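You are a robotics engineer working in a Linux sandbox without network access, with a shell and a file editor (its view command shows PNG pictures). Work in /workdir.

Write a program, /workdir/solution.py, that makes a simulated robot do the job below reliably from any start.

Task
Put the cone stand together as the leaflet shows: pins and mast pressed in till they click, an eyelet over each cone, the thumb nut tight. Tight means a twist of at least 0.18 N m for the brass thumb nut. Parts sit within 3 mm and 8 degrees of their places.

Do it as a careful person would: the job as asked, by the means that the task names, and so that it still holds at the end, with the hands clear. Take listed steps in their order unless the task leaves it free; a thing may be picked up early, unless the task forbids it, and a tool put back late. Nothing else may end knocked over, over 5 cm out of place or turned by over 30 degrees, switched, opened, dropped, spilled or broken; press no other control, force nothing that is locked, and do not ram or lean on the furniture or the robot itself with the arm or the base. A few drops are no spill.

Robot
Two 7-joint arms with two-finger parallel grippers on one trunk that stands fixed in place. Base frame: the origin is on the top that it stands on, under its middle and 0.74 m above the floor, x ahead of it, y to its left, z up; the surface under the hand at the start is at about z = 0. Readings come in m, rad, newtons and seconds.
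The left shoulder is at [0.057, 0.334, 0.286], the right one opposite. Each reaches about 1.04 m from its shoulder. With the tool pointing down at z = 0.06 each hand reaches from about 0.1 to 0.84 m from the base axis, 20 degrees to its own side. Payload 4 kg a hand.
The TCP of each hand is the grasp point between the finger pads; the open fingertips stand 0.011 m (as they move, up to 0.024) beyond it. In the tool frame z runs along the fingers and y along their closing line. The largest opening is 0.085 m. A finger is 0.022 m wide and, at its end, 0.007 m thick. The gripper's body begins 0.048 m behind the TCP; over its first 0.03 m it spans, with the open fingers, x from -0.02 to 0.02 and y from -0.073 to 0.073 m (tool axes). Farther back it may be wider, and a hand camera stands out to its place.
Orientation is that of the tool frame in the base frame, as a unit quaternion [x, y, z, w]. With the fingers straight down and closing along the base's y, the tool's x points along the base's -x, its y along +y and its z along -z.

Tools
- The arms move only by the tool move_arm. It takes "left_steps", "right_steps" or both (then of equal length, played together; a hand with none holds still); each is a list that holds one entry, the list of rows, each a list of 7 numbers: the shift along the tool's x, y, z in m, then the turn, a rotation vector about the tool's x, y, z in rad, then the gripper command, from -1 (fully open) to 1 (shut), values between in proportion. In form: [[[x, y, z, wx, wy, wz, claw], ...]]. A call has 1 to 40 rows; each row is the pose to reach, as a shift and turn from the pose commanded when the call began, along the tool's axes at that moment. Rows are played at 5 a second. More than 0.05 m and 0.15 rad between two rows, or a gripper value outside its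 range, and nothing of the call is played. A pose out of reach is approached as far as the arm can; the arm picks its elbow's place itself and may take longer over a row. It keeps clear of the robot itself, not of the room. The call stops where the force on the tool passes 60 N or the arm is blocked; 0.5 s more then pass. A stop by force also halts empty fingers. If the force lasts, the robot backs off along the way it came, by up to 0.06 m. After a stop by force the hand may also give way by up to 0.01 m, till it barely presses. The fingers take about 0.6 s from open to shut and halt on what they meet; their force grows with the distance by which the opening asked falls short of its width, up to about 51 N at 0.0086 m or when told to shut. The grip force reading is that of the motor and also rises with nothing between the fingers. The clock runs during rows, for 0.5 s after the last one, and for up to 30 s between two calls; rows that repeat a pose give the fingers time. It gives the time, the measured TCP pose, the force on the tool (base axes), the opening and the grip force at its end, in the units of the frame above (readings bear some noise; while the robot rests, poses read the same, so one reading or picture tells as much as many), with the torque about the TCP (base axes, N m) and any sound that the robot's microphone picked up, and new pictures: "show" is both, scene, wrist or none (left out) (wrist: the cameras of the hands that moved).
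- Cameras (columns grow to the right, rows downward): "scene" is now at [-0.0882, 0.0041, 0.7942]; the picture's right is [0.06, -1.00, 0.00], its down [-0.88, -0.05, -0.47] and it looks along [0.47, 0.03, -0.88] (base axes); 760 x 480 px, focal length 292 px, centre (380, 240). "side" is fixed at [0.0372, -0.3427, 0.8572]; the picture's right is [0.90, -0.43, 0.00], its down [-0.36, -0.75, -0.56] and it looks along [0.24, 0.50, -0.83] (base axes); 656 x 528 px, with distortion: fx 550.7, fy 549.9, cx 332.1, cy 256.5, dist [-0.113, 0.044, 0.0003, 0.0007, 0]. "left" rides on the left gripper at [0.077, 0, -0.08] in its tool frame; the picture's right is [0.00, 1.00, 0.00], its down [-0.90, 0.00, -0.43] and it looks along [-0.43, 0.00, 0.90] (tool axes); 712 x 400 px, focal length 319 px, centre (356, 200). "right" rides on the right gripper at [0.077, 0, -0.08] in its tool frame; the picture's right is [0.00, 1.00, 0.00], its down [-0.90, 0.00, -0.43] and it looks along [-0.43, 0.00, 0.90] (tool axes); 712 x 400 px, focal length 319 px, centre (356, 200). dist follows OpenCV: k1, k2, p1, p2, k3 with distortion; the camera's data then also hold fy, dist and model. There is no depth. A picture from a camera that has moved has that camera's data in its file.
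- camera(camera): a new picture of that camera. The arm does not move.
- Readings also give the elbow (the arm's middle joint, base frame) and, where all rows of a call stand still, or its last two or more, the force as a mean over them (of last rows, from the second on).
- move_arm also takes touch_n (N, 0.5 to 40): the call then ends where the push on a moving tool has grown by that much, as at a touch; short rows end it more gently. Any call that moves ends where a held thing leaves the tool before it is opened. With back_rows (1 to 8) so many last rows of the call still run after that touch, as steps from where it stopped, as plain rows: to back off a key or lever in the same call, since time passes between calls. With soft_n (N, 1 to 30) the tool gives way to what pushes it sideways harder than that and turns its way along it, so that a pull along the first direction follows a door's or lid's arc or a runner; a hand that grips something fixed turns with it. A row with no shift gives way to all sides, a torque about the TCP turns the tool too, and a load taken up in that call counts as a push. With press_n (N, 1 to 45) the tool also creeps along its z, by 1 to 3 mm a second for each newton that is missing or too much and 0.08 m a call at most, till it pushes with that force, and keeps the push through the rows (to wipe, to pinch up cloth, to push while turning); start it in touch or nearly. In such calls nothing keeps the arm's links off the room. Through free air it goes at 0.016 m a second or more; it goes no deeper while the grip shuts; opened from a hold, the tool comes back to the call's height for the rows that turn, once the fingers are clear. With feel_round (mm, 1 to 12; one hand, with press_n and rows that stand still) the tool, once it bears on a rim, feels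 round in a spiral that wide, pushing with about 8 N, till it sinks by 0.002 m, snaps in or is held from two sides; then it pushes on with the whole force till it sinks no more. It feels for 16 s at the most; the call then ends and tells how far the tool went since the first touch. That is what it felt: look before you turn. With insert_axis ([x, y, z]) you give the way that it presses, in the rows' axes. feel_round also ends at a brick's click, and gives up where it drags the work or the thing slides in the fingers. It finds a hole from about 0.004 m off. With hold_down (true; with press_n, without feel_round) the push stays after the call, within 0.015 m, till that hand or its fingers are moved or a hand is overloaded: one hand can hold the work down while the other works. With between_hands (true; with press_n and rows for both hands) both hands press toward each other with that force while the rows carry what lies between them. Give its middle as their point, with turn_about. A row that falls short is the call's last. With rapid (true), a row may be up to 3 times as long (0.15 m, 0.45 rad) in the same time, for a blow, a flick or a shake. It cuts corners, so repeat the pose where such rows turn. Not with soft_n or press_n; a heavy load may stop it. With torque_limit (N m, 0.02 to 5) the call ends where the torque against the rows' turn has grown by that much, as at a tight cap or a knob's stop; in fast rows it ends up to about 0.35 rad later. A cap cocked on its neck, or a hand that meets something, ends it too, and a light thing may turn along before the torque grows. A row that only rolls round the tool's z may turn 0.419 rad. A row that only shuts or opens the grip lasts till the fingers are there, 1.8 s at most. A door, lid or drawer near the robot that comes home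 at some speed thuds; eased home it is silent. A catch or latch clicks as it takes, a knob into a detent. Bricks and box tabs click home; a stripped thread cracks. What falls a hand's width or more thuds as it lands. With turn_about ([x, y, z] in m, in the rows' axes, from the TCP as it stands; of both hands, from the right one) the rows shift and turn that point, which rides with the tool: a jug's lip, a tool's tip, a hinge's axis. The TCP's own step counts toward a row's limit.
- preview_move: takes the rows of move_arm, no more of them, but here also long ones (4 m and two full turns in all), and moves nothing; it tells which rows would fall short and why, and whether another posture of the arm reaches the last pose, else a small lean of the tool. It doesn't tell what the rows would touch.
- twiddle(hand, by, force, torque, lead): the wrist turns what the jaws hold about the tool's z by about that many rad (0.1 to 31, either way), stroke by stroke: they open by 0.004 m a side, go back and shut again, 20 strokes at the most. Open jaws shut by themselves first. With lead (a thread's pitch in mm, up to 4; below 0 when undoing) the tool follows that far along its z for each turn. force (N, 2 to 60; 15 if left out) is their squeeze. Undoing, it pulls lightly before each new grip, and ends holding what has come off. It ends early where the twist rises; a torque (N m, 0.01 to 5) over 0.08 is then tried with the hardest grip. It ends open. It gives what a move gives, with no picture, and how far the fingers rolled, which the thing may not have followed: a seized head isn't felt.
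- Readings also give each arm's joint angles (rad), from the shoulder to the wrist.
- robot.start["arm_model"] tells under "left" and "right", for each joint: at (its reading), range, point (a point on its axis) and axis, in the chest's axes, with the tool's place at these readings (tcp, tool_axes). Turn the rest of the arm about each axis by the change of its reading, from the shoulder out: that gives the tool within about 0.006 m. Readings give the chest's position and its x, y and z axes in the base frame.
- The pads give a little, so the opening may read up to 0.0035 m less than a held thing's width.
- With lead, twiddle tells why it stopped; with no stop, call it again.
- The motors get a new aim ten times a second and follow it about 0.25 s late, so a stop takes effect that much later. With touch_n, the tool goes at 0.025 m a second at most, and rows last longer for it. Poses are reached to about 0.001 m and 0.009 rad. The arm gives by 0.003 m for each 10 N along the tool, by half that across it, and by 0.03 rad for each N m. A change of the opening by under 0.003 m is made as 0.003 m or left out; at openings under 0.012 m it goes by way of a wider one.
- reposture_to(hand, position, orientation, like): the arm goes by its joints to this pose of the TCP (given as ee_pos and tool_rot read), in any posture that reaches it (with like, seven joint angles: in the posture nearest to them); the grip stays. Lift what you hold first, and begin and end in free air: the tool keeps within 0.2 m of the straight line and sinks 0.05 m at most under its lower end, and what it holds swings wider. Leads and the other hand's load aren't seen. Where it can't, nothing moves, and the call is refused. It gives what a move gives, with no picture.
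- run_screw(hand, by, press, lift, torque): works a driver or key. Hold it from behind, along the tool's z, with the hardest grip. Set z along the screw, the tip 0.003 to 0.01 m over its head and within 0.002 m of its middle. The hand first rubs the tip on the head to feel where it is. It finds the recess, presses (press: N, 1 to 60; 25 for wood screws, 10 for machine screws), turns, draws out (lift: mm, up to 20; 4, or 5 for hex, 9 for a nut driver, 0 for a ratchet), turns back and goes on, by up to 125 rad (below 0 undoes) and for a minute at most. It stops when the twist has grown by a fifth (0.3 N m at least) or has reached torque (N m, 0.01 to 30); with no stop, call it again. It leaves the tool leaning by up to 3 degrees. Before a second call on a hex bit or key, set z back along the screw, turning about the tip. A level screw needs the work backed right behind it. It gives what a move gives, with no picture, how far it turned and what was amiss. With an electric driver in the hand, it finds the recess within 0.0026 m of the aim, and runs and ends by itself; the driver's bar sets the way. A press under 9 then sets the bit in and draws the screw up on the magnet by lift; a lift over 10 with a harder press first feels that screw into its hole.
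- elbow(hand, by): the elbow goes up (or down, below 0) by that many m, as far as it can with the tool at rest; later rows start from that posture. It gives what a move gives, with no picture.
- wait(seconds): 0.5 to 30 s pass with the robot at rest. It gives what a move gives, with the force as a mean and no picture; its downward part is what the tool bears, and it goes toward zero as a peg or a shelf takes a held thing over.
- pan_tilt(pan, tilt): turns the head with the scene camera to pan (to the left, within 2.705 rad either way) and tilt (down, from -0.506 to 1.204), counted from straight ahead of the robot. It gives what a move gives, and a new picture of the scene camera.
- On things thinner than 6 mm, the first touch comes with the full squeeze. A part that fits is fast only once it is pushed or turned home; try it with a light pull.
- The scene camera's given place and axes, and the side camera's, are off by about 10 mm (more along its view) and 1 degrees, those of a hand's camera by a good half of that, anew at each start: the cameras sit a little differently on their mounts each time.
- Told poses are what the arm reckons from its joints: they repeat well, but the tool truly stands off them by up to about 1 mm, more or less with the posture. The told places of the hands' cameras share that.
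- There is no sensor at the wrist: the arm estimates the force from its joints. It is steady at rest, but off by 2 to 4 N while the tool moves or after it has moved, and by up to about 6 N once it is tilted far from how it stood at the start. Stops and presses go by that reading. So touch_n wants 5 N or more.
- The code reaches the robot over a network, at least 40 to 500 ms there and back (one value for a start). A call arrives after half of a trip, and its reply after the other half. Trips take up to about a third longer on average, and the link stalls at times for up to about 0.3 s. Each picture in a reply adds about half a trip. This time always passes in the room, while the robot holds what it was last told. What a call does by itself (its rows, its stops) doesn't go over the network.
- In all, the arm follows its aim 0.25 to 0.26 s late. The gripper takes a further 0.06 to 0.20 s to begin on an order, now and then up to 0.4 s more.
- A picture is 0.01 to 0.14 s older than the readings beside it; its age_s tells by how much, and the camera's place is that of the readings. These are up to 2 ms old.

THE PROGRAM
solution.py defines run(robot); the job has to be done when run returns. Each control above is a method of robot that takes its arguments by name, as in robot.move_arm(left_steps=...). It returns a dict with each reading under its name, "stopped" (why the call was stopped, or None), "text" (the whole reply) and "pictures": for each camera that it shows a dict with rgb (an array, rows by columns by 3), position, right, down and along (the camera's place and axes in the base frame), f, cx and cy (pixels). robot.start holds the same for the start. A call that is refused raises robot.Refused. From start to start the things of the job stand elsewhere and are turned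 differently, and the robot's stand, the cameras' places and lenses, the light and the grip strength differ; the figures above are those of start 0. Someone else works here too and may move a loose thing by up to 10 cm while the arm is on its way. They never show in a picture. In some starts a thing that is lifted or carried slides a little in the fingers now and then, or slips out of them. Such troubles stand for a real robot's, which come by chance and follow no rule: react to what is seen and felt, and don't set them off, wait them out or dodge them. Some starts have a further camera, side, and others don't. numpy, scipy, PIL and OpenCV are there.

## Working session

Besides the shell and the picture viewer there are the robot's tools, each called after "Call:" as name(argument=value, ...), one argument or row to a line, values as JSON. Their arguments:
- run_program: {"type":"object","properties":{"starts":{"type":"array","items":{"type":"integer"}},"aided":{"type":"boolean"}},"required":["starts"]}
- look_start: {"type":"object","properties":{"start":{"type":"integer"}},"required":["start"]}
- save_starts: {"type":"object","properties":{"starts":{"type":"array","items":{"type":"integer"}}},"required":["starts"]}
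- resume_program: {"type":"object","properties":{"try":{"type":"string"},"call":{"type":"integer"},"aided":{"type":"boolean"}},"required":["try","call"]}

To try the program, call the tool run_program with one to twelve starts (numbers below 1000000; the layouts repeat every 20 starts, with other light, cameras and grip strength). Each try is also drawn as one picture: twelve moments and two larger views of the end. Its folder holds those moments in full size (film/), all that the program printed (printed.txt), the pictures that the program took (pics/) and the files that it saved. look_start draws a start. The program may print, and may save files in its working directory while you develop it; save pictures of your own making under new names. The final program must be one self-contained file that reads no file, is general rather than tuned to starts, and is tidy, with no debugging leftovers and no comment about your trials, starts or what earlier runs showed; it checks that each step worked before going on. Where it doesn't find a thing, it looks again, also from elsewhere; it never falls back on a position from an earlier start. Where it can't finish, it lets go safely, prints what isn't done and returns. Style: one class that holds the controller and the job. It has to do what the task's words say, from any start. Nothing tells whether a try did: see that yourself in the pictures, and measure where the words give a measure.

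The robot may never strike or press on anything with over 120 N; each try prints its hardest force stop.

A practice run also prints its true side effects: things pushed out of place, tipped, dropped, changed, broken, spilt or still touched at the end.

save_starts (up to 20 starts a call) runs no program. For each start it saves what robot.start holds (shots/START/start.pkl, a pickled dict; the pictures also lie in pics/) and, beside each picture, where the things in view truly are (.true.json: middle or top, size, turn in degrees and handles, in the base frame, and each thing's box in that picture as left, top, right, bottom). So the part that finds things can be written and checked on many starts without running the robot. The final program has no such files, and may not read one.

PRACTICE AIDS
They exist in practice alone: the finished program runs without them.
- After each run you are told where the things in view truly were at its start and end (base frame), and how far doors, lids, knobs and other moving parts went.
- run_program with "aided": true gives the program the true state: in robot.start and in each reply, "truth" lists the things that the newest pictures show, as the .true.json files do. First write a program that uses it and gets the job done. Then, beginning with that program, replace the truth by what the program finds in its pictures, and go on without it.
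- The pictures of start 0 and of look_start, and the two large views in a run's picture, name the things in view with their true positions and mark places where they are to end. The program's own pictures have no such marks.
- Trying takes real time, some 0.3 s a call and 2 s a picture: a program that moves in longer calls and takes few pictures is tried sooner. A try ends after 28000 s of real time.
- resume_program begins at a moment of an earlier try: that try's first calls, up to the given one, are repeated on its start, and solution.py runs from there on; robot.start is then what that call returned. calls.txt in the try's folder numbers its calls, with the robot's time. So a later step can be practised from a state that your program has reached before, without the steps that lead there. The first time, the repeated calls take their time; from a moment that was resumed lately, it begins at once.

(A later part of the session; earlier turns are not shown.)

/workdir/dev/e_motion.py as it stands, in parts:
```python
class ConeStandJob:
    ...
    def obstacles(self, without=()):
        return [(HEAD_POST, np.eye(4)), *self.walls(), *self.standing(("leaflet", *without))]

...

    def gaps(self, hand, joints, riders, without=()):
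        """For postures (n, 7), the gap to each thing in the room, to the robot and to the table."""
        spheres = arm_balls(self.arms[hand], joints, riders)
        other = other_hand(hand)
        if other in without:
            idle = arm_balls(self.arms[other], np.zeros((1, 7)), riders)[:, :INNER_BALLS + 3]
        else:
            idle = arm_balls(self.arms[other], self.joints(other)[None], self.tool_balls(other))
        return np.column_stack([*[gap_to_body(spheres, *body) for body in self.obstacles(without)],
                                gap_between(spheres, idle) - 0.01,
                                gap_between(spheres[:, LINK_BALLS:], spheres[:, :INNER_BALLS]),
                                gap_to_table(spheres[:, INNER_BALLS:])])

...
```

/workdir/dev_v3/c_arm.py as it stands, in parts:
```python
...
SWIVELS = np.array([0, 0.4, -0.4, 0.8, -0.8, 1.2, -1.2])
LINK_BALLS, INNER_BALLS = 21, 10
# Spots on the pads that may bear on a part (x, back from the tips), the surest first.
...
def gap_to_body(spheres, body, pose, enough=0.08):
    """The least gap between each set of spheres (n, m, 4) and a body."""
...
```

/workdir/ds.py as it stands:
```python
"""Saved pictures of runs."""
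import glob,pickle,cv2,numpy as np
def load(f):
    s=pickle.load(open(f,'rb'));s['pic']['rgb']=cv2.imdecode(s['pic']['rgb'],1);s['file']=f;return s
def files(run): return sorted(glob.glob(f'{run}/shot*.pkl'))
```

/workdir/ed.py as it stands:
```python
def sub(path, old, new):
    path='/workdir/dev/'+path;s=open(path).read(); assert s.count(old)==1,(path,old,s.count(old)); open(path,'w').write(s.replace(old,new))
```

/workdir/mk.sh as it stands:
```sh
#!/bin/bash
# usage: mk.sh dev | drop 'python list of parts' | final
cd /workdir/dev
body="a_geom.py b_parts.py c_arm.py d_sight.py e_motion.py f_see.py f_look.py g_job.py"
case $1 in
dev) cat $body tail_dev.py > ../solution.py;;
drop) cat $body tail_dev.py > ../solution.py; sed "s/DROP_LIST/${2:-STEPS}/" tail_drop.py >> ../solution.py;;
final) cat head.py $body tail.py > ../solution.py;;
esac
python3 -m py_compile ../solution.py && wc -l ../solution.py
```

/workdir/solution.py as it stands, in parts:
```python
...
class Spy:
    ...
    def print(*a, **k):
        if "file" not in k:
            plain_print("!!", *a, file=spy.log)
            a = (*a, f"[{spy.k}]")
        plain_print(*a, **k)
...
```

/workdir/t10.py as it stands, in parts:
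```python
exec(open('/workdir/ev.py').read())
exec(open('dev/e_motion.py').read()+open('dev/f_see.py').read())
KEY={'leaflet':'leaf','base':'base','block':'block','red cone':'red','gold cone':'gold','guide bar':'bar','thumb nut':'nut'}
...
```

```bash
cd /workdir && cat dev/g_job.py
```

```text
    # ------------------------------------------------------------ taking a part

    def seat_stance(self, hand, name, grip):
        """The best way for a hand with this grip to put the part in its place."""
        part, turns = STEPS[name], turns_of(self.seat_of(name), STEPS[name].sides)
        rise = part.entry - part.seat[2, 3] + 0.04
        poses = np.array([turn @ grip for turn in turns])
        costs = -0.6 * np.clip(((self.place_of("base")[:3, 3] - poses[:, :3, 3]) * poses[:, :3, 0]).sum(1) / 0.055, -1, 0)
        if name == "thumb nut":
            costs = np.abs(solve(self.arms[hand], poses, 0)[0][:, 6] - 1.0 * self.arms[hand].axes[6, 2])
        return self.stance(hand, poses, hand_balls(part.opening), (name, other_hand(hand)), (0, rise / 2, max(rise, 0.09)), costs)

    def grasp_stance(self, hand, name, poses, opening, costs):
        costs = costs + 10 * np.abs(poses[:, 2, 1]) + 1.5 * (hand not in self.mounts) + 1.0 * (hand != self.busy)
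        return self.stance(hand, poses, hand_balls(opening), (name, other_hand(hand)), (0, 0.03, 0.07, 0.12), costs)

    def fitting_grasp(self, name):
        """The hand and the grip that suit both the place where the part is and where it goes."""
        part, plans = STEPS[name], []
        for tilt in (0, 0.25, -0.25, 0.4, -0.4, 0.5, -0.5):
            if abs(tilt) > part.most_tilt or cheapest(plans).cost < 4:
                break
            grip = fitting_grip(part, tilt)
            poses = np.array(turns_of(self.place_of(name), part.sides)) @ grip
            poses = poses[(np.abs(poses[:, 2, 1]) * (part.top - part.tips) < 8 * MM) & (poses[:, 2, 2] < -0.57)]
            for hand in HANDS if len(poses) else ():
                plan = self.grasp_stance(hand, name, poses, part.opening, 20 * abs(tilt))
                if plan.cost < np.inf:
                    seat = self.seat_stance(hand, name, grip)
                    plans.append(changed(plan, cost=plan.cost + seat.cost, seat=seat, grip=grip, width=part.width, opening=part.opening))
        return cheapest(plans)

    def turning_grasp(self, name):
        """Any pinch that the part's place leaves room for, with the tool as nearly along the part as may be."""
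        part, obstacles, plans = STEPS[name], self.obstacles(), []
        turns = [turn for turn in turns_of(self.place_of(name), part.sides) if abs(turn[2, 1]) < 0.27]
        for rank, hold in enumerate(part.holds):
            opening, options = hold[2] + 2 * FINGER_ROOM, []
            spheres = hand_balls(opening)
            for turn, leaning in product(turns[::1 + len(turns) // 13], (0, 0.3, -0.3, 0.6, -0.6, 0.8, -0.8, 0.95, -0.95)):
                tilt = wrap(np.arctan2(turn[2, 0], turn[2, 2]) + leaning)
                grips = np.array([pinch(hold, tilt, spot) for spot in PAD_SPOTS])
                placed = carried_balls(turn @ grips, spheres)
                gaps = np.min([gap_to_table(placed), *[gap_to_body(placed, *body, 0.01) for body in obstacles]], 0)
                options += [Rec(grip=grips[i], pose=turn @ grips[i], cost=10 * abs(tilt) + 0.4 * i + rank)
                            for i in np.flatnonzero(gaps > 1.3 * MM)[:1]]
            for hand in HANDS if options else ():
                plan = self.grasp_stance(hand, name, np.array([option.pose for option in options]), opening,
                                         np.array([option.cost for option in options]))
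                if plan.cost < np.inf:
                    plans.append(changed(plan, seat=None, grip=options[plan.index].grip, width=hold[2], opening=opening))
        return cheapest(plans)

    def strokes(self, name):
        """Level strokes that push the part to where it has more room, or topple it if it stands on edge; the best first."""
        part, place, strokes = STEPS[name], self.place_of(name), []
        points, on_edge = carry(place, part.body.edges[:, :3]), abs(place[2, 1]) > 0.7
        for yaw, length in product(np.arange(16) * np.pi / 8, (0.015, 0.03) if on_edge else (0.03, 0.06)):
            ahead, aside = upright((0, 0, 0), yaw)[:3, :2].T
            swept = np.pad(points + np.linspace(0, length, 5)[:, None, None] * ahead, ((0, 0), (0, 0), (0, 1)))
            jam = -min(gap_to_body(swept, *body).min() for body in self.obstacles((name,)))
            cost = (self.awkwardness(name, self.middle_of(name)[None] * [1, 1, 0] + length * ahead)[0]
                    + 400 * max(jam - 2 * MM, 0) + 15 * on_edge * abs(ahead @ place[:3, 0]))
            for x, z, _ in part.holds if jam < 8 * MM else ():
                spot = carry(place, (x, 0, z))
                back = 0.017 - ((points - spot) @ ahead)[np.abs((points - spot) @ aside) < 0.015].min(initial=0)
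                strokes.append(Rec(start=spot - back * ahead + (6.5 if on_edge else -2) * MM * UP, way=(0.01 + length) * ahead,
                                   cost=cost + 40 * norm(np.array([x, 0, z]) - part.body.middle)))
        return sorted(strokes, key=lambda stroke: stroke.cost)

    def plan_nudge(self, name):
        """The best stroke for which a shut hand has room."""
        spheres, others, plans = hand_balls(0), self.obstacles((name,)), []
        tilts = ((0, 0), (0, 0.45), (0, -0.45), (0, 0.85), (0, -0.85), (0.45, 0), (-0.45, 0))
        tools = np.array([upright((0, 0, 0), yaw) @ frame(turn=(*tilt, 0)) @ TOOL_DOWN @ frame((0, 0, -tip_depth(0)))
                          for yaw in YAWS for tilt in tilts])
        tools[:, 2, 3] += np.abs(tools[:, 2, :2]) @ [11 * MM, 7 * MM]
        for stroke in self.strokes(name):
            if stroke.cost + 4 > cheapest(plans).cost:
                break
            poses = upright(stroke.start) @ tools
            for share in (0, 0.5, 1):
                placed = carried_balls(upright(share * stroke.way) @ poses, spheres)
                poses = poses[np.min([gap_to_table(placed), *[gap_to_body(placed, *body, 0.01) for body in others]], 0) > 2 * MM]
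            for hand in HANDS if len(poses) else ():
                lifts, other = (0, 0.04, 0.08, 0.13), other_hand(hand)
                ends = self.stance(hand, upright(stroke.way) @ poses, spheres, (name, other), lifts, along_tool=True).each
                leaning = 6 * (1 + poses[:, 2, 2]) + 8 * np.clip(-poses[:, :3, 2] @ unit(stroke.way), 0, 1)
                plan = self.stance(hand, poses, spheres, (other,), lifts, ends / 2 + leaning, along_tool=True)
                plans.append(changed(plan, cost=plan.cost / 2 + stroke.cost, way=stroke.way))
        return cheapest(plans)

    def nudge(self, name):
        """Gently pushes a part that no hand can take, and looks how it lies then; tells whether there was room for that."""
        plan = self.plan_nudge(name)
        if plan.cost == np.inf:
            return False
        hand, expected = plan.hand, shifted(self.place_of(name), plan.way)
        self.make_room(hand, plan.joints[[0, -1]])
        self.travel(hand, plan.pose @ frame((0, 0, -0.13)), plan.swivel, 0)
        self.lower(hand, plan.pose)
        self.glide(hand, shifted(self.tool(hand), plan.way), 4 * MM, touch_n=10)
        self.glide(hand, shifted(self.tool(hand), -0.15 * plan.way), 4 * MM)
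        self.glide(hand, self.tool(hand) @ frame((0, 0, -0.13)), 0.01)
        self.call("wait", seconds=3)
        self.shunned = []
        self.inspect(name, expected)
        return True

    def overlap(self, name, tool, opening):
        """How far the tool has to rise till its fingertips are level with the part's top."""
        tips = carry(tool, [(x, 0, tip_depth(opening)) for x in (-0.011, 0.011)])
        return carry(self.place_of(name), STEPS[name].body.corners)[:, 2].max() - tips[:, 2].min()

    def close_in(self, name, plan):
        """Comes down over the part, looking on the way. Gives the grasp, or None if the part isn't there."""
        hand, grasp = plan.hand, plan.pose
        self.travel(hand, shifted(grasp, 0.12 * UP), plan.swivel, plan.opening)
        for _ in range(2):
            if self.spot(name, self.look(hand)) is None and name not in self.fallen:
                return None
            grasp = min((turn @ plan.grip for turn in turns_of(self.place_of(name), STEPS[name].sides)),
                        key=lambda pose: distance(pose, plan.pose))
            if distance(grasp, plan.pose) > (0.02 if plan.seat else 4 * MM):
                return None
            self.reach(hand, shifted(grasp, max(self.overlap(name, grasp, plan.width) + 0.012, 0.035) * UP))
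        return grasp

    def pick(self, name):
        """Shuts a hand on the part; gives the plan, which has a seat if the grip is one for fitting."""
        for _ in range(7):
            self.find(name)
            plan = self.fitting_grasp(name)
            if plan.cost == np.inf and not self.begun(name):
                plan = self.turning_grasp(name)
            if plan.cost == np.inf and name in self.fallen and not self.begun(name) and self.nudge(name):
                continue
            if plan.cost == np.inf:
                self.shunned = []
                self.lose(name)
                raise RuntimeError(f"neither hand can take the {name}")
            hand = plan.hand
            self.make_room(hand, [posture for stance in (plan, plan.seat) if stance for posture in stance.joints[[0, -1]]])
            if hand not in self.mounts:
                self.calibrate(hand)
                continue
            grasp = self.close_in(name, plan)
            if grasp is not None:
                break
        else:
            raise RuntimeError(f"the {name} is never where it was seen")
        self.lower(hand, grasp)
        if distance(self.tool(hand), grasp) < 3 * MM:
            self.set_fingers(hand, 0)
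        excess = self.state[hand + "_width"] - plan.width
        by_corners = name == "mast" and MM < excess < 0.45 * plan.width
        if abs(excess) > 2.2 * MM + 0.07 * plan.width and not by_corners:
            self.set_fingers(hand, plan.opening)
            self.shunned.append((hand, grasp))
            self.lose(name)
            raise RuntimeError(f"the fingers didn't get hold of the {name}")
        inside = inverse(self.tool(hand)) @ grasp @ inverse(plan.grip)
        inside[1, 3] = 0
        self.things[name] = Rec(on=hand, pose=inside, lost=False, width=plan.width)
        return changed(plan, seat=None) if by_corners else plan

    def lift_out(self, hand, name):
        """Lifts the held part straight up, clear of whatever it stands in or on."""
        place = self.place_of(name)
        at_seat = norm((place - self.seat_of(name))[:2, 3]) < 0.01
        self.rise(hand, max(0.055, at_seat * (STEPS[name].entry + 0.03 - place[2, 3])))

    def take(self, name):
        """Gets the part into a grip for fitting, by turning it in stages if it lies wrong. Gives the hand."""
        for _ in range(7):
            plan = self.pick(name)
            if not (plan.seat and self.begun(name)):
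                self.lift_out(plan.hand, name)
            if plan.seat:
                return plan.hand
            self.set_aside(plan.hand, name)
        raise RuntimeError(f"the {name} can't be got the right way up")

    # ------------------------------------------------------------ putting a part down

    def awkwardness(self, name, places):
        """How badly each of these places on the table suits the part: it wants room round it, near the base."""
        room = np.min([*[gap_to_body(low_points(places), *body, 0.2) for body in self.obstacles((name,))],
                       *[norm(places[:, :2] - arm.points[0, :2]) - 0.12 for arm in self.arms.values()]], 0)
        return 40 * np.clip(0.13 - room, 0, 1) + 30 * np.clip(0.2 - places[:, 0], 0, 1) + 4 * norm(places - self.place_of("base")[:3, 3])

    def free_spots(self, name):
        """A few good places for the part, well apart."""
        places = carry(self.place_of("leaflet"), [(x, y, 0) for x in np.linspace(-0.27, 0.3, 20) for y in np.linspace(-0.57, -0.18, 14)])
        costs, spots = self.awkwardness(name, places), []
        for _ in range(5):
            spots.append(Rec(place=places[costs.argmin()], cost=costs.min()))
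            costs[norm(places - spots[-1].place) < 0.08] = np.inf
        return spots

    def choose_set_down(self, hand, name):
        """Where and how to put the held part down: as nearly upright as the grip allows, and handy to take again."""
        part, thing, spots = STEPS[name], self.things[name], self.free_spots(name)
        grip, spheres, without = inverse(thing.pose), hand_balls(thing.width + 2 * FINGER_ROOM), (other_hand(hand),)
        for degrees, gap, way in product(part.set_downs, (0, 3 * MM), (1, -1)):
            rest = shifted(resting(part.body, way * degrees), gap * UP)
            if (rest @ grip)[2, 2] > -0.5 or gap_to_table(carried_balls((rest @ grip)[None], spheres))[0] < 1.3 * MM:
                continue
            rests = np.array([upright(spot.place, yaw) @ rest for spot in spots for yaw in YAWS])
            again = pinch(part.holds[0], -way * np.radians(max(degrees - 45, 0)), (0, -0.02))
            later = np.min([self.stance(hand, rests @ turn, spheres, without).each for turn in turns_of(again, 2)], 0)
            costs = np.repeat([spot.cost for spot in spots], len(YAWS)) + np.minimum(later, 10)
            plan = self.stance(hand, rests @ grip, spheres, without, (0, 0.04, 0.1), costs)
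            if plan.cost < np.inf:
                return changed(plan, rest=rests[plan.index])
        raise RuntimeError(f"there is no room to put the {name} down")

    def set_aside(self, hand, name):
        """Puts the held part down on the table and looks how it has come to rest."""
        thing = self.things[name]
        for _ in range(3):
            plan = self.choose_set_down(hand, name)
            self.make_room(hand, plan.joints[[0, -1]])
            self.travel(hand, shifted(plan.pose, 0.04 * UP), plan.swivel)
            self.measure_load(name, self.look(hand))
            goal = plan.rest @ inverse(thing.pose)
            if distance(goal, plan.pose) < 2.5 * MM:
                break
        self.lower(hand, shifted(goal, 0.02 * UP))
        self.lower(hand, goal)
        self.let_go(hand, name, thing.width + 2 * FINGER_ROOM)
        self.fallen.add(name)
        self.call("wait", seconds=2)
        self.inspect(name, self.place_of(name))

    def let_go(self, hand, name, opening):
        """Opens the fingers and takes them up clear of the part."""
        self.things[name] = Rec(on=None, pose=self.place_of(name), lost=False, seen_by=hand)
        self.set_fingers(hand, opening)
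        self.rise(hand, self.overlap(name, self.tool(hand), opening) + 0.025)

    # ------------------------------------------------------------ fitting a part

    def doubt(self, name, reason):
        """Has a step done over for this reason, but only the first time that it comes up."""
        if (name, reason) not in self.doubts:
            self.doubts.add((name, reason))
            raise RuntimeError(reason)

    def line_up(self, hand, name):
        """Brings the held part to just over its place, measuring both in the hand's camera."""
        part, thing = STEPS[name], self.things[name]
        rise = part.entry - part.seat[2, 3]
        for _ in range(5):
            self.find("base")
            plan = self.seat_stance(hand, name, inverse(thing.pose))
            if plan.cost == np.inf:
                raise RuntimeError(f"the {hand} hand can't bring the {name} to its place")
            self.make_room(hand, plan.joints[[0, -1]])
            self.travel(hand, shifted(plan.pose, (rise + 0.04) * UP), plan.swivel)
            self.lower(hand, shifted(plan.pose, (rise + 0.02) * UP))
            for attempt in range(5):
                view = self.look(hand)
                if self.spot("base", view) is None:
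                    break
                if not self.measure_load(name, view):
                    self.doubt(name, f"the {name} doesn't show in the fingers as it should")
                if slant(thing.pose) > part.most_tilt:
                    raise RuntimeError(f"the {name} has swung in the fingers")
                goal = min((turn @ inverse(thing.pose) for turn in turns_of(self.seat_of(name), part.sides)),
                           key=lambda pose: distance(pose, plan.pose))
                if distance(goal, plan.pose) > 0.04:
                    break
                goal = shifted(goal, (rise + 7 * MM) * UP)
                near = attempt > 0 and distance(self.tool(hand), goal) < 2 * MM
                self.lower(hand, goal)
                if near:
                    return
        raise RuntimeError(f"the {name} couldn't be lined up with its place")

    def height_over_seat(self, name):
        return self.place_of(name)[2, 3] - STEPS[name].seat[2, 3]

    def sink(self, hand, force):
        """Lets the held part down till it bears; tells whether a click was heard."""
        for _ in range(10):
            before = self.tool(hand)[2, 3]
            if self.press(hand, force):
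                return True
            if before - self.tool(hand)[2, 3] < 0.7 * MM:
                break
        return False

    def stir(self, hand, radius):
        """Presses lightly while circling, so that a part that is caught on an edge drops in."""
        angle = np.linspace(0, 6 * np.pi, 36)
        level = radius * np.sin(angle / 6)[:, None] * np.c_[np.cos(angle), np.sin(angle), 0 * angle]
        return self.press(hand, 6, np.c_[level @ self.tool(hand)[:3, :3], np.zeros((36, 3))])

    def set_in(self, hand, name):
        """Gets the lined-up part into or onto its counterpart; tells whether it clicked already."""
        part = STEPS[name]
        force = 16 if part.clicks else 7
        if part.entry - part.seat[2, 3] > 0.03:
            self.lower(hand, shifted(self.tool(hand), (2 * MM - self.height_over_seat(name)) * UP))
        heard = self.sink(hand, 7) or (part.clicks and self.sink(hand, force))
        for coax in (lambda: self.stir(hand, 1.2 * MM), lambda: self.stir(hand, 2.5 * MM),
                     lambda: self.press(hand, 10, np.zeros((2, 6)), feel_round=5), None):
            if heard or self.place_of(name)[2, 3] < part.inside:
                return heard
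            self.measure_load(name, self.look(hand))
            if self.begun(name):
                return False
            if coax is None or norm((self.place_of(name) - self.seat_of(name))[:2, 3]) > 5 * MM:
                raise RuntimeError(f"the {name} doesn't go in")
            heard = coax() or self.sink(hand, force)

    def press_home(self, hand):
        """Presses harder and harder till the click; tells whether it came."""
        if any(self.sink(hand, force) for force in (30, 45)):
            return True
        self.press(hand, 45, np.zeros((3, 6)))
        return clicked(self.glide(hand, shifted(self.tool(hand), -0.022 * UP), MM))

    def screw_down(self, hand):
        """Runs the nut down its stud and tightens it; gives the largest twist that was felt."""
        self.things["thumb nut"] = Rec(on="base", pose=STEPS["thumb nut"].seat, lost=False)
        self.aims.pop(hand, None)
        lowest = self.tool(hand)[2, 3] - 9 * MM
        for _ in range(6):
            stopped = self.call("twiddle", hand=hand, by=31, force=25, torque=0.25, lead=1.0)["stopped"]
            if "twist" in (stopped or "") or self.tool(hand)[2, 3] < lowest:
                break
        twists, opening = [], STEPS["thumb nut"].width + 0.01
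        self.set_fingers(hand, opening)
        stroke = np.linspace(0, 1, 13)[1:, None] * [0, 0, 0, 0, 0, 0.7]
        if self.joints(hand)[6] * self.arms[hand].axes[6, 2] < -1.9:
            self.play(hand, -stroke[3::4])
        while len(twists) < 2 or (max(twists) < 0.22 and len(twists) < 6):
            self.set_fingers(hand, 0)
            loaded = self.play(hand, stroke)[hand + "_moment"][2]
            self.set_fingers(hand, opening)
            twists.append(loaded - self.state[hand + "_moment"][2])
            self.play(hand, -stroke[3::4])
        return max(twists)

    def put_in(self, name):
        """Takes the part to its place, makes it fast and lets go; tells whether a click was heard."""
        part = STEPS[name]
        hand = self.things[name].on if self.things[name].on in HANDS else self.take(name)
        if not self.begun(name):
            self.line_up(hand, name)
        heard = self.set_in(hand, name)
        if part.clicks:
            heard = heard or self.press_home(hand)
            self.press(hand, 3)
            if not heard:
                self.doubt(name, "no click was heard")
        twist = self.screw_down(hand) if name == "thumb nut" else np.inf
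        self.let_go(hand, name, part.opening)
        if twist < 0.2:
            self.lose(name)
            raise RuntimeError(f"the twist rose to only {twist:.2f} N m")
        return heard

    def fit(self, name):
        """One go at a step. A cone or the bar that has dropped into its place needs no more than a look."""
        if self.things[name].on not in HANDS:
            self.find(name)
        settled = self.things[name].on not in HANDS and self.begun(name) and not STEPS[name].clicks and name != "thumb nut"
        heard = not settled and self.put_in(name)
        if not self.seen_in_place(name, 0.35 if heard else 0.5) or self.height_over_seat(name) > 3 * MM:
            raise RuntimeError(f"the {name} doesn't show in its place")

    # ------------------------------------------------------------ the job

    def recover(self, name, keep):
        """After a go that went wrong: gets the hand into free air. It keeps the part only if asked to and its grip is good."""
        hand, part = self.busy, STEPS[name]
        if self.things[name].on in HANDS:
            hand = self.things[name].on
            good = self.measure_load(name, self.look(hand)) and slant(self.things[name].pose) < part.most_tilt
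            if self.begun(name):
                self.let_go(hand, name, part.opening)
                self.lose(name)
            else:
                self.lift_out(hand, name)
                if not (keep and good and self.things[name].width == part.width):
                    self.set_aside(hand, name)
        elif hand is not None:
            if self.claw[hand] == 1 and self.state[hand + "_width"] > 3 * MM:
                self.set_fingers(hand, self.state[hand + "_width"] + 2 * FINGER_ROOM)
            self.rise(hand, np.clip((0.28 if name == "mast" else 0.15) - self.tool(hand)[2, 3], 0.04, 0.28))
            self.call("wait", seconds=3)

    def complete(self, name):
        """Does a step, with several goes if need be."""
        self.shunned, self.decoys = [], []
        for go in range(18):
            try:
                if go:
                    self.recover(name, keep=go % 2 == 1)
                return self.fit(name)
            except RuntimeError as trouble:
                print(f"{name.capitalize()}: {trouble}.")
        raise RuntimeError(f"the {name} couldn't be fitted")

    def withdraw(self):
        """Puts down whatever a hand still holds, and takes the hand that was at work up and away."""
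        for hand in HANDS:
            for name in self.riders(hand):
                with suppress(RuntimeError, LookupError):
                    self.recover(name, keep=False)
            for name in self.riders(hand):
                with suppress(RuntimeError):
                    self.lower(hand, shifted(self.tool(hand), -carry(self.place_of(name), STEPS[name].body.corners)[:, 2].min() * UP))
                    self.let_go(hand, name, self.things[name].width + 2 * FINGER_ROOM)
        if self.busy is not None:
            with suppress(RuntimeError):
                self.rise(self.busy, 0.08)

    def run(self):
        undone = list(STEPS)
        try:
            self.survey()
            while undone:
                self.complete(undone[0])
                undone.pop(0)
        except (RuntimeError, LookupError) as trouble:
            print(f"Giving up: {trouble}.")
        self.withdraw()
        print("Not fitted: " + ", ".join(undone) + "." if undone else "The cone stand is put together.")
```

```bash
cd /workdir && cat dev/d_sight.py; cat dev/tail_dev.py; cat q7.py
```

```text
# ---------------------------------------------------------------- pictures

# Ranges of brightness, redness and yellowness, as logarithms against the green table nearby.
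COLOURS = {"table": ((-0.6, 0.25), (-0.05, 0.04), (-0.045, 0.045)), "paper": ((-0.3, 1.2), (0.03, 0.25), (-0.15, 0.1)),
           "white": ((-0.05, 1.2), (0.02, 0.22), (-0.2, 0.04)), "pale": ((-0.15, 1.2), (0.02, 0.35), (-0.2, 0.2)),
           "dark": ((-2.0, -0.12), (-0.06, 0.2), (-0.3, -0.04)), "wood": ((-1.0, 0.5), (0.18, 0.55), (0.08, 0.48)),
           "red": ((-2.0, 0.3), (0.6, 2.0), (-0.35, 0.2)), "gold": ((-1.8, 1.0), (0.12, 0.6), (0.35, 2.5)),
           "steel": ((-0.7, 1.4), (-0.04, 0.2), (-0.3, 0.02)), "glint": ((0.4, 2.0), (0.0, 0.4), (0.03, 2.5))}


def against_table(rgb):
    """Each pixel's brightness, redness and yellowness, less those of the table round it."""
    red, green, blue = cv2.split(np.log(cv2.GaussianBlur(rgb, (0, 0), 0.7) + 8))
    tone = cv2.merge([0.3 * red + 0.5 * green + 0.2 * blue, red - green, green - blue])
    small = cv2.resize(tone, None, fx=0.125, fy=0.125, interpolation=cv2.INTER_AREA)
    greenness = 0.6 * small[..., 2] - small[..., 1]
    plain = (small[..., 0] > np.percentile(small[..., 0], 75) - 0.9) & (small[..., 2] < np.median(small[..., 2]) + 0.25)
    table = np.median(small[plain & (np.abs(greenness - np.percentile(greenness[plain], 85)) < 0.03)], 0)
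    overall = table
    for spread in (10, 5):
        weight = np.clip(1.5 - 0.6 * norm((small - table) / np.float32([0.45, 0.04, 0.045])), 0, 1)
        weight *= np.abs(greenness - 0.6 * overall[2] + overall[1]) < 0.07
        table = ((cv2.GaussianBlur(small * weight[..., None], (0, 0), spread) + 0.02 * table)
                 / (cv2.GaussianBlur(weight, (0, 0), spread)[..., None] + 0.02))
    return tone - cv2.resize(table, tone.shape[1::-1])


def make_view(picture):
    """A picture with its camera. `free` is 1 where nothing of the robot stands before the scene, `weight` where edges count fully."""
    rgb = np.float32(picture["rgb"])
    told = np.eye(4)
    told[:3, :3] = Rotation.from_matrix(np.column_stack([picture[axis] for axis in ("right", "down", "along")])).as_matrix()
    told[:3, 3] = picture["position"]
    relative, likeness = against_table(rgb), {}
    for colour, ranges in COLOURS.items():
        low, high = np.float32(ranges).T
        inside = np.minimum(relative - low, high - relative) / np.float32([0.2, 0.05, 0.05])
        likeness[colour] = np.clip(inside + 0.5, 0, 1).prod(2)
    likeness["brass"] = np.maximum(likeness["gold"], likeness["glint"])
    likeness["steel"] *= np.clip(relative @ np.float32([0, 25, -15]) - 1.1, 0, 1)
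    tone = cv2.GaussianBlur(rgb, (0, 0), 0.6) @ np.float32([[0.3, 1.2, 0], [0.5, -1.2, 0.7], [0.2, 0, -0.7]])
    ones = np.ones(rgb.shape[:2], np.float32)
    return Rec(tone=tone, brightness=relative[..., 0], likeness=likeness, told=told, pose=told, f=picture["f"], size=np.array(rgb.shape[1::-1]),
               centre=np.array([picture["cx"], picture["cy"]]) - 0.5, free=ones, weight=ones)


def project(view, points):
    local = (np.asarray(points) - view.pose[:3, 3]) @ view.pose[:3, :3]
    return view.centre + view.f * local[..., :2] / np.maximum(local[..., 2:], 1e-3)


def sample(image, pixels, outside=0.0):
    spots = np.asarray(pixels, np.float32).clip(-1000, 3000)
    rows = np.resize(spots, (-(-spots.size // 2048), 1024, 2))
    out = cv2.remap(image, rows, None, cv2.INTER_LINEAR, borderMode=cv2.BORDER_CONSTANT, borderValue=outside)
    return out.reshape((-1,) + image.shape[2:])[:spots.size // 2].reshape(spots.shape[:-1] + image.shape[2:])


def covered(view, solids, margin):
    """Which pixels these convex sets of points cover, with so many pixels round them."""
    mask = np.zeros(view.free.shape, np.uint8)
    for points in solids:
        points = points[(points - view.pose[:3, 3]) @ view.pose[:3, 2] > 0.01]
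        if len(points) > 2:
            hull = cv2.convexHull(project(view, points).round().astype(np.int32))
            cv2.fillConvexPoly(mask, hull, 1)
            cv2.polylines(mask, [hull], True, 1, 2 * margin)
    return mask > 0


def screened(view, solids, margin):
    return changed(view, free=view.free * ~covered(view, solids, margin))


def body_solids(body, pose):
    return [carry(pose, solid.corners) for solid in body.solids]


def steel_apart(view, base, leaflet):
    """The view, in which the white base and the leaflet at these poses no longer pass for steel."""
    steel, on_base = view.likeness["steel"].copy(), covered(view, body_solids(BASE, base), 1)
    if on_base.any():
        shade = view.brightness[on_base]
        steel[on_base] *= np.clip(np.abs(shade - np.median(shade)) / 0.12 - 0.7, 0, 1)
    steel[covered(view, body_solids(LEAFLET, leaflet), 15)] *= 0.2
    return changed(view, likeness={**view.likeness, "steel": steel})


def finger_solids(opening):
    """The corners of the fingers' pads and links, in the tool's frame."""
    outlines = ((12, [(0, 0), (8, 0), (0, -38), (12, -38)]), (17, [(4, -20), (13, -18), (42, -52), (42, -75), (2, -75)]))
    return [np.array([(x * MM, side * (opening / 2 + y * MM), tip_depth(opening) + z * MM) for x in (-wide, wide) for y, z in outline])
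            for wide, outline in outlines for side in (1, -1)]


def ball_solids(spheres):
    return list(spheres[:, None, :3] + spheres[:, None, 3:] * unit(np.indices((3, 3, 3)).reshape(3, -1).T - 1.0))


# ---------------------------------------------------------------- finding a body by its colours

def marks_at(body, pose):
    return body.lying if abs(pose[2, 2]) < 0.5 and body.lying else body.marks


def colour_scores(views, body, poses):
    """How well the body's marks agree with the pictures at each of these poses, from 0 to 1."""
    scores = np.ones((len(views), len(poses)))
    for group in marks_at(body, poses[0]):
        points = group.points @ poses[:, :3, :3].swapaxes(1, 2) + poses[:, None, :3, 3]
        for view, row in zip(views, scores):
            pixels = project(view, points)
            agrees, free = sample(view.likeness[group.colour], pixels), sample(view.free, pixels)
            agrees = free * agrees + 0.4 * (1 - free) if group.shown else 1 - free * agrees - 0.15 * (1 - free)
            row *= agrees.mean(1) ** (1 if group.shown else 2)
    return scores.mean(0)


def best_poses(views, body, rest, yaws, places, count):
    """Of the body in this rest pose, at these yaws and places, the poses that its marks favour, well apart."""
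    first = marks_at(body, rest)[0]
    middle, signs = first.points.mean(0), 0
    for view in views:
        size = 2 * int(0.4 * norm(first.points - middle).max() * view.f / max(view.pose[2, 3], 0.1)) + 3
        nearby = cv2.blur(view.likeness[first.colour] * view.free, (size, size))
        signs += sample(nearby, project(view, places + carry(rest, middle) * UP)) > 0.1
    places = places[signs > 0.4 * len(views)]
    if len(places) == 0:
        return []
    poses = np.repeat([frame(turn=(0, 0, yaw)) @ shifted(rest, carry(rest, middle) * [-1, -1, 0]) for yaw in yaws], len(places), 0)
    poses[:, :3, 3] += np.tile(places, (len(yaws), 1))
    scores = np.concatenate([colour_scores(views, body, some) for some in np.array_split(poses, 1 + len(poses) // 20000)])
    centres, best = poses[:, :3, :3] @ middle + poses[:, :3, 3], []
    while len(best) < count and scores.max() > 0.06:
        i = scores.argmax()
        best.append(poses[i])
        scores[(norm(centres - centres[i]) < 0.6 * body.radius) & (norm(poses[:, :3, 2] - poses[i, :3, 2]) < 0.7)] = 0
    return best


# ---------------------------------------------------------------- measuring a body by its edges

def match_edges(view, body, pose, reach):
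    """For each of the body's edge samples that is in sight, the picture's edge within `reach` pixels across it."""
    eye, edges = carry(inverse(pose), view.pose[:3, 3]), body.main_edges if reach > 3 else body.edges
    first, second = [((eye - edges[:, :3]) * edges[:, i:i + 3]).sum(1) > 0 for i in (6, 9)]
    edges = edges[np.where(edges[:, 13] > 0, first | second, first != second)]
    edges = edges[~hidden(edges[:, :3], eye, body)]
    pixels = project(view, carry(pose, edges[:, :3]))
    seen = (sample(view.free, pixels) > 0.99) & (np.abs(pixels - view.size / 2) < view.size / 2 - reach - 4).all(1)
    share, edges, pixels = seen.mean(), edges[seen], pixels[seen]
    if len(edges) < 6:
        return None
    along = unit(project(view, carry(pose, edges[:, :3] + 0.2 * MM * edges[:, 3:6])) - pixels)
    across = along[:, ::-1] * [1, -1]
    steps = np.arange(-reach - 1.5, reach + 1.6, 0.5)
    line = pixels[:, None] + steps[:, None] * across[:, None]
    profile = sum(sample(view.tone, line + side * along[:, None]) for side in (-1, 0, 1)) / 3
    slope = norm(profile[:, 4:] - profile[:, :-4])
    before, here, after, steps = slope[:, :-2], slope[:, 1:-1], slope[:, 2:], steps[3:-3]
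    contrast = sample(view.weight, line[:, 3:-3]) * here / (12 + np.maximum(profile[:, 5:-1, 0], profile[:, 1:-5, 0]))
    peaks = (here >= before) & (here > after)
    rows, best = np.arange(len(edges)), (peaks * np.sqrt(contrast) * np.exp(-0.5 * (steps / reach) ** 2)).argmax(1)
    a, b, c = before[rows, best], here[rows, best], after[rows, best]
    offset = steps[best] + np.clip(0.25 * (a - c) / np.minimum(a - 2 * b + c, -1e-6), -0.25, 0.25)
    strength = peaks[rows, best] * np.clip((contrast[rows, best] - 0.03) / 0.09, 0, 1)
    return Rec(points=edges[:, :3], across=across, offset=offset, strength=strength, trust=edges[:, 12], share=share)


def played_down(view, body, pose):
    """The view, in which the body's main edges count for little."""
    weight, match = view.weight.copy(), match_edges(view, changed(body, edges=body.main_edges), pose, 1.5)
    if match is not None:
        pixels = project(view, carry(pose, match.points)) + (match.offset * match.strength)[:, None] * match.across
        strokes = pixels[:, None] + match.across[:, None, ::-1] * [(-2, 2), (2, -2)]
        cv2.polylines(weight, np.int32(np.round(4 * strokes)), False, 0.04, 2, shift=2)
    return changed(view, weight=weight)


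def fit_edges(views, body, pose, doubt, mount_doubt, reaches):
    """Shifts and turns the body, and the camera on its mount, till the body's edges lie on the pictures'.

    The doubts tell how far each may be off: along and about the base's axes, and the camera's own.
    Gives the pose, the mount's change, the share of edges in sight and the share of these that match.
    """
    scale, change, start = np.r_[doubt, mount_doubt], np.zeros(12), pose
    result = Rec(pose=pose, mount=np.eye(4), share=0.0, support=0.0)
    for reach in reaches:
        normal, pull, matched, wanted, shares = np.eye(12), -change, 0.0, 1e-9, [0.0]
        for view in views:
            view = changed(view, pose=view.pose @ result.mount)
            match = match_edges(view, body, result.pose, reach)
            if match is not None:
                points = carry(result.pose, match.points)
                local = (points - view.pose[:3, 3]) @ view.pose[:3, :3]
                by_local = view.f / local[:, 2:] * np.c_[match.across, -(match.across * local[:, :2]).sum(1) / local[:, 2]]
                by_point = by_local @ view.pose[:3, :3].T
                slope = scale * np.c_[by_point, np.cross(points - result.pose[:3, 3], by_point), -by_local, np.cross(by_local, local)]
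                weight = match.trust * match.strength / (1 + (match.offset / max(0.5, reach / 3)) ** 2)
                noise = 0.5 + (reach / 3) ** 2
                normal += slope.T @ (slope * weight[:, None]) / noise
                pull = pull + slope.T @ (weight * match.offset) / noise
                matched += (match.trust * match.strength * np.exp(-0.5 * (match.offset / 0.9) ** 2)).sum()
                wanted += match.trust.sum()
                shares.append(match.share)
        change = change + np.linalg.solve(normal, pull)
        step = scale * change
        pose = frame(turn=step[3:6]) @ start
        pose[:3, 3] = start[:3, 3] + step[:3]
        result = Rec(pose=pose, mount=frame(step[6:9], step[9:]), share=max(shares), support=matched / wanted)
    return result


def fit_on_table(view, body, guess, slack):
    """Fits a body that rests on the table, from a guess that is about `slack` off, and scores the fit."""
    reach, fits = np.clip(view.f * slack / norm(guess[:3, 3] - view.pose[:3, 3]), 2.5, 14), []
    for x, y in ((0, 0), (1, 1), (-1, -1), (1, -1), (-1, 1)):
        fit = fit_edges([view], body, shifted(guess, (x * slack, y * slack, 0)), [0.01, 0.01, 0, 0, 0, 0.15], view.doubt,
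                        [reach, reach, reach / 2 + 2, 3.5, 3, 2, 1.5, 1.5])
        fit.view = changed(view, pose=view.pose @ fit.mount)
        fit.colour = colour_scores([fit.view], body, fit.pose[None])[0]
        fits.append(changed(fit, score=fit.support * fit.colour))
        if fit.support > 0.6 or fits[0].colour < 0.2:
            break
    return max(fits, key=lambda fit: fit.support * fit.colour ** 0.3)


def fit_anyhow(views, part, guess, slack, expected):
    """Fits a fallen part to pictures: in the guessed rest pose, and tipped or raised if that suits several of them better."""
    edges = part.body.edges[(part.body.edges[:, 2] > 0) | (lean(guess) > 0.1)]
    body, fits = changed(part.body, edges=edges, main_edges=edges), []
    reach = np.clip(views[0].f * slack / norm(guess[:3, 3] - views[0].pose[:3, 3]), 2.5, 12)
    for rise, tip in ((0, 0), (0.01, 0.2))[:len(views)]:
        fit = fit_edges(views, body, guess, [0.01, 0.01, rise, tip, tip, 0.3], views[0].doubt,
                        [reach, reach, reach, reach / 2 + 2, reach / 2 + 1, 3.5, 3, 2, 1.5])
        fit.level = levelled(fit.pose) if part.sides > 2 and abs(fit.pose[2, 2]) < 0.9 else fit.pose
        fit.colour = colour_scores([changed(view, pose=view.pose @ fit.mount) for view in views], body, fit.level[None])[0]
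        lowest = carry(fit.pose, body.corners)[:, 2].min()
        fit.score = (fit.support + 0.04 * (abs(lowest) < 0.01 * MM)) * fit.colour ** 0.3 * (fit.share > 0.3 and lowest > -4 * MM)
        fit.score -= 0.3 * norm((carry(fit.pose, body.middle) - expected)[:2])
        fits.append(fit)
    return max(fits, key=lambda fit: fit.score)


def polished(views, part, fit, expected):
    """The fit, bettered where starting end over end does so or, for a doubtful one, from a little beside it."""
    body, chance = part.body, np.random.default_rng(0)
    for count in range(26):
        if count and fit.score > 0.7:
            break
        jolt = frame(body.middle + chance.normal(0, 2.5 * MM, 3), chance.normal(0, [3 * MM / body.radius] * 2 + [0.5]))
        if count % 5 == 0:
            jolt = frame(body.middle, (0, np.pi, 0))
        fit = max(fit, fit_anyhow(views, part, fit.pose @ jolt @ frame(-body.middle), 4 * MM, expected), key=lambda fit: fit.score)
    return fit


import pickle, sys, time, traceback


class Spy:
    """Development only: logs calls and saves pictures."""
    def __init__(self, robot):
        self.r, self.start, self.Refused, self.n, self.k = robot, robot.start, robot.Refused, 0, 0
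        self.log = open("log.txt", "w", buffering=1)
        self.job = None
        self.cpu = time.process_time()

    def stack(self):
        skip = ("run", "call", "wrapped", "stack", "<module>", "play", "<genexpr>", "<lambda>", "_run_code", "_run_module_as_main", "fit", "complete", "put_in", "noted", "look_from", "glide")
        return [f.name for f in traceback.extract_stack() if f.name not in skip][-5:]

    def __getattr__(self, name):
        def wrapped(**kw):
            self.k += 1
            cpu = time.process_time() - self.cpu
            try:
                rep = getattr(self.r, name)(**kw)
            except self.Refused as e:
                print(self.k, name, "REFUSED", e, kw, file=self.log)
                raise
            self.cpu = time.process_time()
            st = "/".join(self.stack())
            if name in ("camera", "pan_tilt"):
                cam = kw.get("camera", "scene")
                self.n += 1
                pic = dict(rep["pictures"][cam])
                pic["rgb"] = cv2.imencode(".png", np.ascontiguousarray(pic["rgb"], np.uint8))[1]
                job = self.job
                self.truth = rep.get("truth")
                pickle.dump(dict(pic=pic, camera=cam, state={k: v for k, v in job.state.items() if k not in ("pictures", "truth", "text")},
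                                 truth=rep.get("truth"), tag=st, things={k: vars(v) for k, v in job.things.items()}, mounts=job.mounts,
                                 extra=dict(head_error=job.head_error, table_end=job.table_end, fallen=job.fallen, decoys=job.decoys), call=self.k),
                            open(f"shot{self.n:03d}.pkl", "wb"))
                print(self.k, f"cpu {cpu:.1f} shot", self.n, cam, st, file=self.log)
                return rep
            h = kw.get("hand") or ("left" if "left_steps" in kw else "right" if "right_steps" in kw else self.job.busy or "left")
            opts = {k: v for k, v in kw.items() if k in ("press_n", "touch_n", "feel_round")}
            extra = [l for l in rep["text"].splitlines() if not l.startswith(("left", "right", "chest", "head", "time", "pictures", "truth"))]
            like = ""
            if "like" in kw:
                like = f"dq {np.abs(np.array(kw['like']) - rep[h + '_joint angles']).max():.2f} q {np.round(rep[h + '_joint angles'], 1).tolist()}"
            print(self.k, f"t {rep['time']:.0f} cpu {cpu:.1f}", st, name, h[0], opts or "", rep[h + "_ee_pos"], "w", rep[h + "_width"], "F", rep[h + "_contact_force"], like, " | ".join(extra)[:260], file=self.log)
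            return rep
        return wrapped


KEY = {"first pin": "spool pin", "second pin": "spool pin", "red cone": "red thread", "gold cone": "gold thread", "mast": "square mast", "guide bar": "guide bar", "thumb nut": "thumb nut"}


def against_truth(job, name, pose):
    c = carry(pose, STEPS[name].body.middle)
    ts = [t for t in getattr(job.robot, "truth", None) or [] if KEY[name] in t["name"]]
    out = f"at {(c * 1e3).round().astype(int).tolist()} lean {np.degrees(lean(pose)):.0f}"
    if ts:
        t = min(ts, key=lambda t: norm(c - t["centre"]))
        out += f"/{t['tilt']} err {((c - t['centre']) * 1e3).round(1).tolist()}"
    return out


def note(method, tell):
    plain = getattr(ConeStandJob, method)

    def noted(self, *a, **k):
        out = plain(self, *a, **k)
        print("##", method, tell(self, out, *a), file=self.robot.log)
        return out
    setattr(ConeStandJob, method, noted)


def tell_plan(j, p, *a):
    if p.cost == np.inf:
        return f"{a} none"
    return f"{a} {p.hand} cost {p.cost:.1f} tool lean {np.degrees(np.pi - lean(p.pose)):.0f} cam {p.pose[2, 0]:.1f}" + (
        f" slant {np.degrees(slant(p.grip)):.0f} tcp {(p.grip[:3, 3] * 1e3).round().tolist()}" if hasattr(p, "grip") else f" rest {np.degrees(lean(p.rest)):.0f}")


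note("locate_fallen", lambda j, f, n, vs, r: f"{n} views {len(vs)} score {f.score:.2f} " + (against_truth(j, n, f.pose) if f.score else ""))
note("measure_load", lambda j, ok, n, v: f"{n} {ok} slant {np.degrees(slant(j.things[n].pose)):.1f} " + against_truth(j, n, j.place_of(n)))
note("measure_seated", lambda j, f, n, v: f"{n} sup {f.support:.2f} dz {(f.pose - j.seat_of(n))[2, 3] * 1e3:.1f} " + against_truth(j, n, f.pose))
note("fitting_grasp", tell_plan)
note("turning_grasp", tell_plan)
note("choose_set_down", tell_plan)
note("plan_nudge", lambda j, p, n: f"{n} none" if p.cost == np.inf else f"{n} {p.hand} cost {p.cost:.1f} tool lean {np.degrees(np.pi - lean(p.pose)):.0f} at {(p.pose[:3, 3] * 1e3).round().tolist()} way {(p.way * 1e3).round().tolist()}")
note("screw_down", lambda j, t, h: f"twist {t:.2f}")
plain_print = print


def run(robot):
    global print
    spy = Spy(robot)

    def print(*a, **k):
        if "file" not in k:
            plain_print("!!", *a, file=spy.log)
            a = (*a, f"[{spy.k}]")
        plain_print(*a, **k)
    pickle.dump({k: v for k, v in robot.start.items()}, open("start.pkl", "wb"))
    spy.job = ConeStandJob(spy)
    spy.job.run()
exec(open('lib.py').read())
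for d in sorted(glob.glob('shots/*/start.pkl'),key=lambda p:int(p.split('/')[1]))[:40]:
    st=pickle.load(open(d,'rb'));j=ConeStandJob(Rec(start=st));v=j.view_of('scene',st['pictures']['scene'])
    j.sight('leaflet',v,.7)
    if j.things['leaflet'].lost: print(d,'no leaflet');continue
    j.measure_table(v)
    sp=arm_balls(j.arms['right'],j.joints('right')[None],hand_balls(.085))
    w=j.walls()[1]
    print(d.split('/')[1],f'{j.table_end:.2f}',(gap_to_body(sp[:,:6],*w,.3)*1e3).round(),(gap_to_body(sp,*w,.3)*1e3).round(),end=' | ')
```

```bash
cd /workdir && cat lib.py | head -60; python3 q7.py
```

```text
"""offline helpers for the current solution.py (dev build)"""
import sys,time,glob,pickle
src=open('/workdir/solution.py').read()
exec(src[:src.index('import pickle, sys, time, traceback')])
from ds import files,load
from dev.u import grid
np.set_printoptions(precision=2,suppress=True,linewidth=200)
KEY = {"first pin": "spool pin", "second pin": "spool pin", "red cone": "red thread", "gold cone": "gold thread", "mast": "square mast", "guide bar": "guide bar", "thumb nut": "thumb nut"}
def setup(run):
    st=pickle.load(open(run+'/start.pkl','rb'));j=ConeStandJob(Rec(start=st));return j
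def shot(run,n): return load(f'{run}/shot{n:03d}.pkl')
def at(j,s):
    j.state.update(s['state']);j.things={k:Rec(**v) for k,v in s['things'].items()}
    j.mounts=s['mounts'];j.head_error=s['extra']['head_error'];j.table_end=s['extra']['table_end'];j.fallen=set(s['extra'].get('fallen',()));j.decoys=[]
    return j.view_of(s['camera'],s['pic'])
def truth_of(s,name,near=None):
    ts=[t for t in s['truth'] or [] if KEY[name] in t['name']]
    return min(ts,key=lambda t:0 if near is None else norm(near-t['centre'])) if ts else None
def draw(v,rgb,items,z=3,pad=15):
    im=cv2.resize((255*(rgb/255.)**.7).astype(np.uint8),None,fx=z,fy=z,interpolation=cv2.INTER_CUBIC);al=[]
    for body,pose in items:
        m=match_edges(v,body,pose,1.5)
        if m is None: continue
        p=project(v,carry(pose,m.points));al.append(p)
        for q,o,s in zip((p+.5)*z-.5,m.offset,m.strength): cv2.circle(im,(int(q[0]*16),int(q[1]*16)),16,(0,255,255) if abs(o)<.7 and s>.3 else (255,0,255),-1,cv2.LINE_AA,4)
    if not al: return im[:10,:10]
    al=np.vstack(al);a=np.maximum(al.min(0)-pad,0).astype(int)*z;b=(al.max(0)+pad).astype(int)*z
    return im[a[1]:b[1],a[0]:b[0]]
0 0.60 [88.] [88.] | 1 0.65 [47.] [47.] | 2 0.56 [73.] [73.] | 3 0.60 [165.] [165.] | 4 0.64 [9.] [9.] | 5 0.62 [300.] [288.] | 6 0.56 [249.] [147.] | 7 0.63 [8.] [8.] | 8 0.56 [9.] [9.] | 9 0.66 [141.] [141.] | 10 0.59 [109.] [109.] | 11 0.63 [21.] [21.] | 12 0.62 [185.] [185.] | 13 0.52 [140.] [140.] | 14 0.56 [219.] [175.] | 15 0.68 [26.] [26.] | 16 0.63 [77.] [77.] | 17 0.59 [40.] [40.] | 18 0.58 [52.] [52.] | 19 0.59 [92.] [92.] | # notes (dev only)
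```

```bash
cd /workdir && python3 - <<'E'
from ed import sub
sub('c_arm.py','LINK_BALLS, INNER_BALLS = 21, 10','FOOT_BALLS, INNER_BALLS, LINK_BALLS = 4, 10, 21')
sub('e_motion.py' if 'def gaps' in open('dev/e_motion.py').read() else 'c_arm.py','*[gap_to_body(spheres, *body) for body in self.obstacles(without)]','*[gap_to_body(spheres[:, FOOT_BALLS:], *body) for body in self.obstacles(without)]')
E
./mk.sh final && python3 - <<'E'
import ast,re,collections
src=open('/workdir/solution.py').read()
t=ast.parse(src)
defs=[n.name for n in ast.walk(t) if isinstance(n,(ast.FunctionDef,ast.ClassDef))]
for n in t.body:
    if isinstance(n,ast.Assign):
        for x in ast.walk(n.targets[0]):
            if isinstance(x,ast.Name): defs.append(x.id)
    if isinstance(n,(ast.Import,ast.ImportFrom)):
        defs+= [a.asname or a.name for a in n.names]
for d in defs:
    if len(re.findall(r'\b'+d+r'\b',src))<2: print('unused',d)
for f in ast.walk(t):
    if isinstance(f,ast.FunctionDef):
        st={x.id for x in ast.walk(f) if isinstance(x,ast.Name) and isinstance(x.ctx,ast.Store)}|{a.arg for a in f.args.args}
        ld={x.id for x in ast.walk(f) if isinstance(x,ast.Name) and isinstance(x.ctx,ast.Load)}
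        u=st-ld-{'_','self'}
        if u: print(f.name,u)
print(max(map(len,src.splitlines())))
E
./mk.sh dev
```

```text
1783 ../solution.py
unused __init__
colour_scores {'row'}
144
1877 ../solution.py
```

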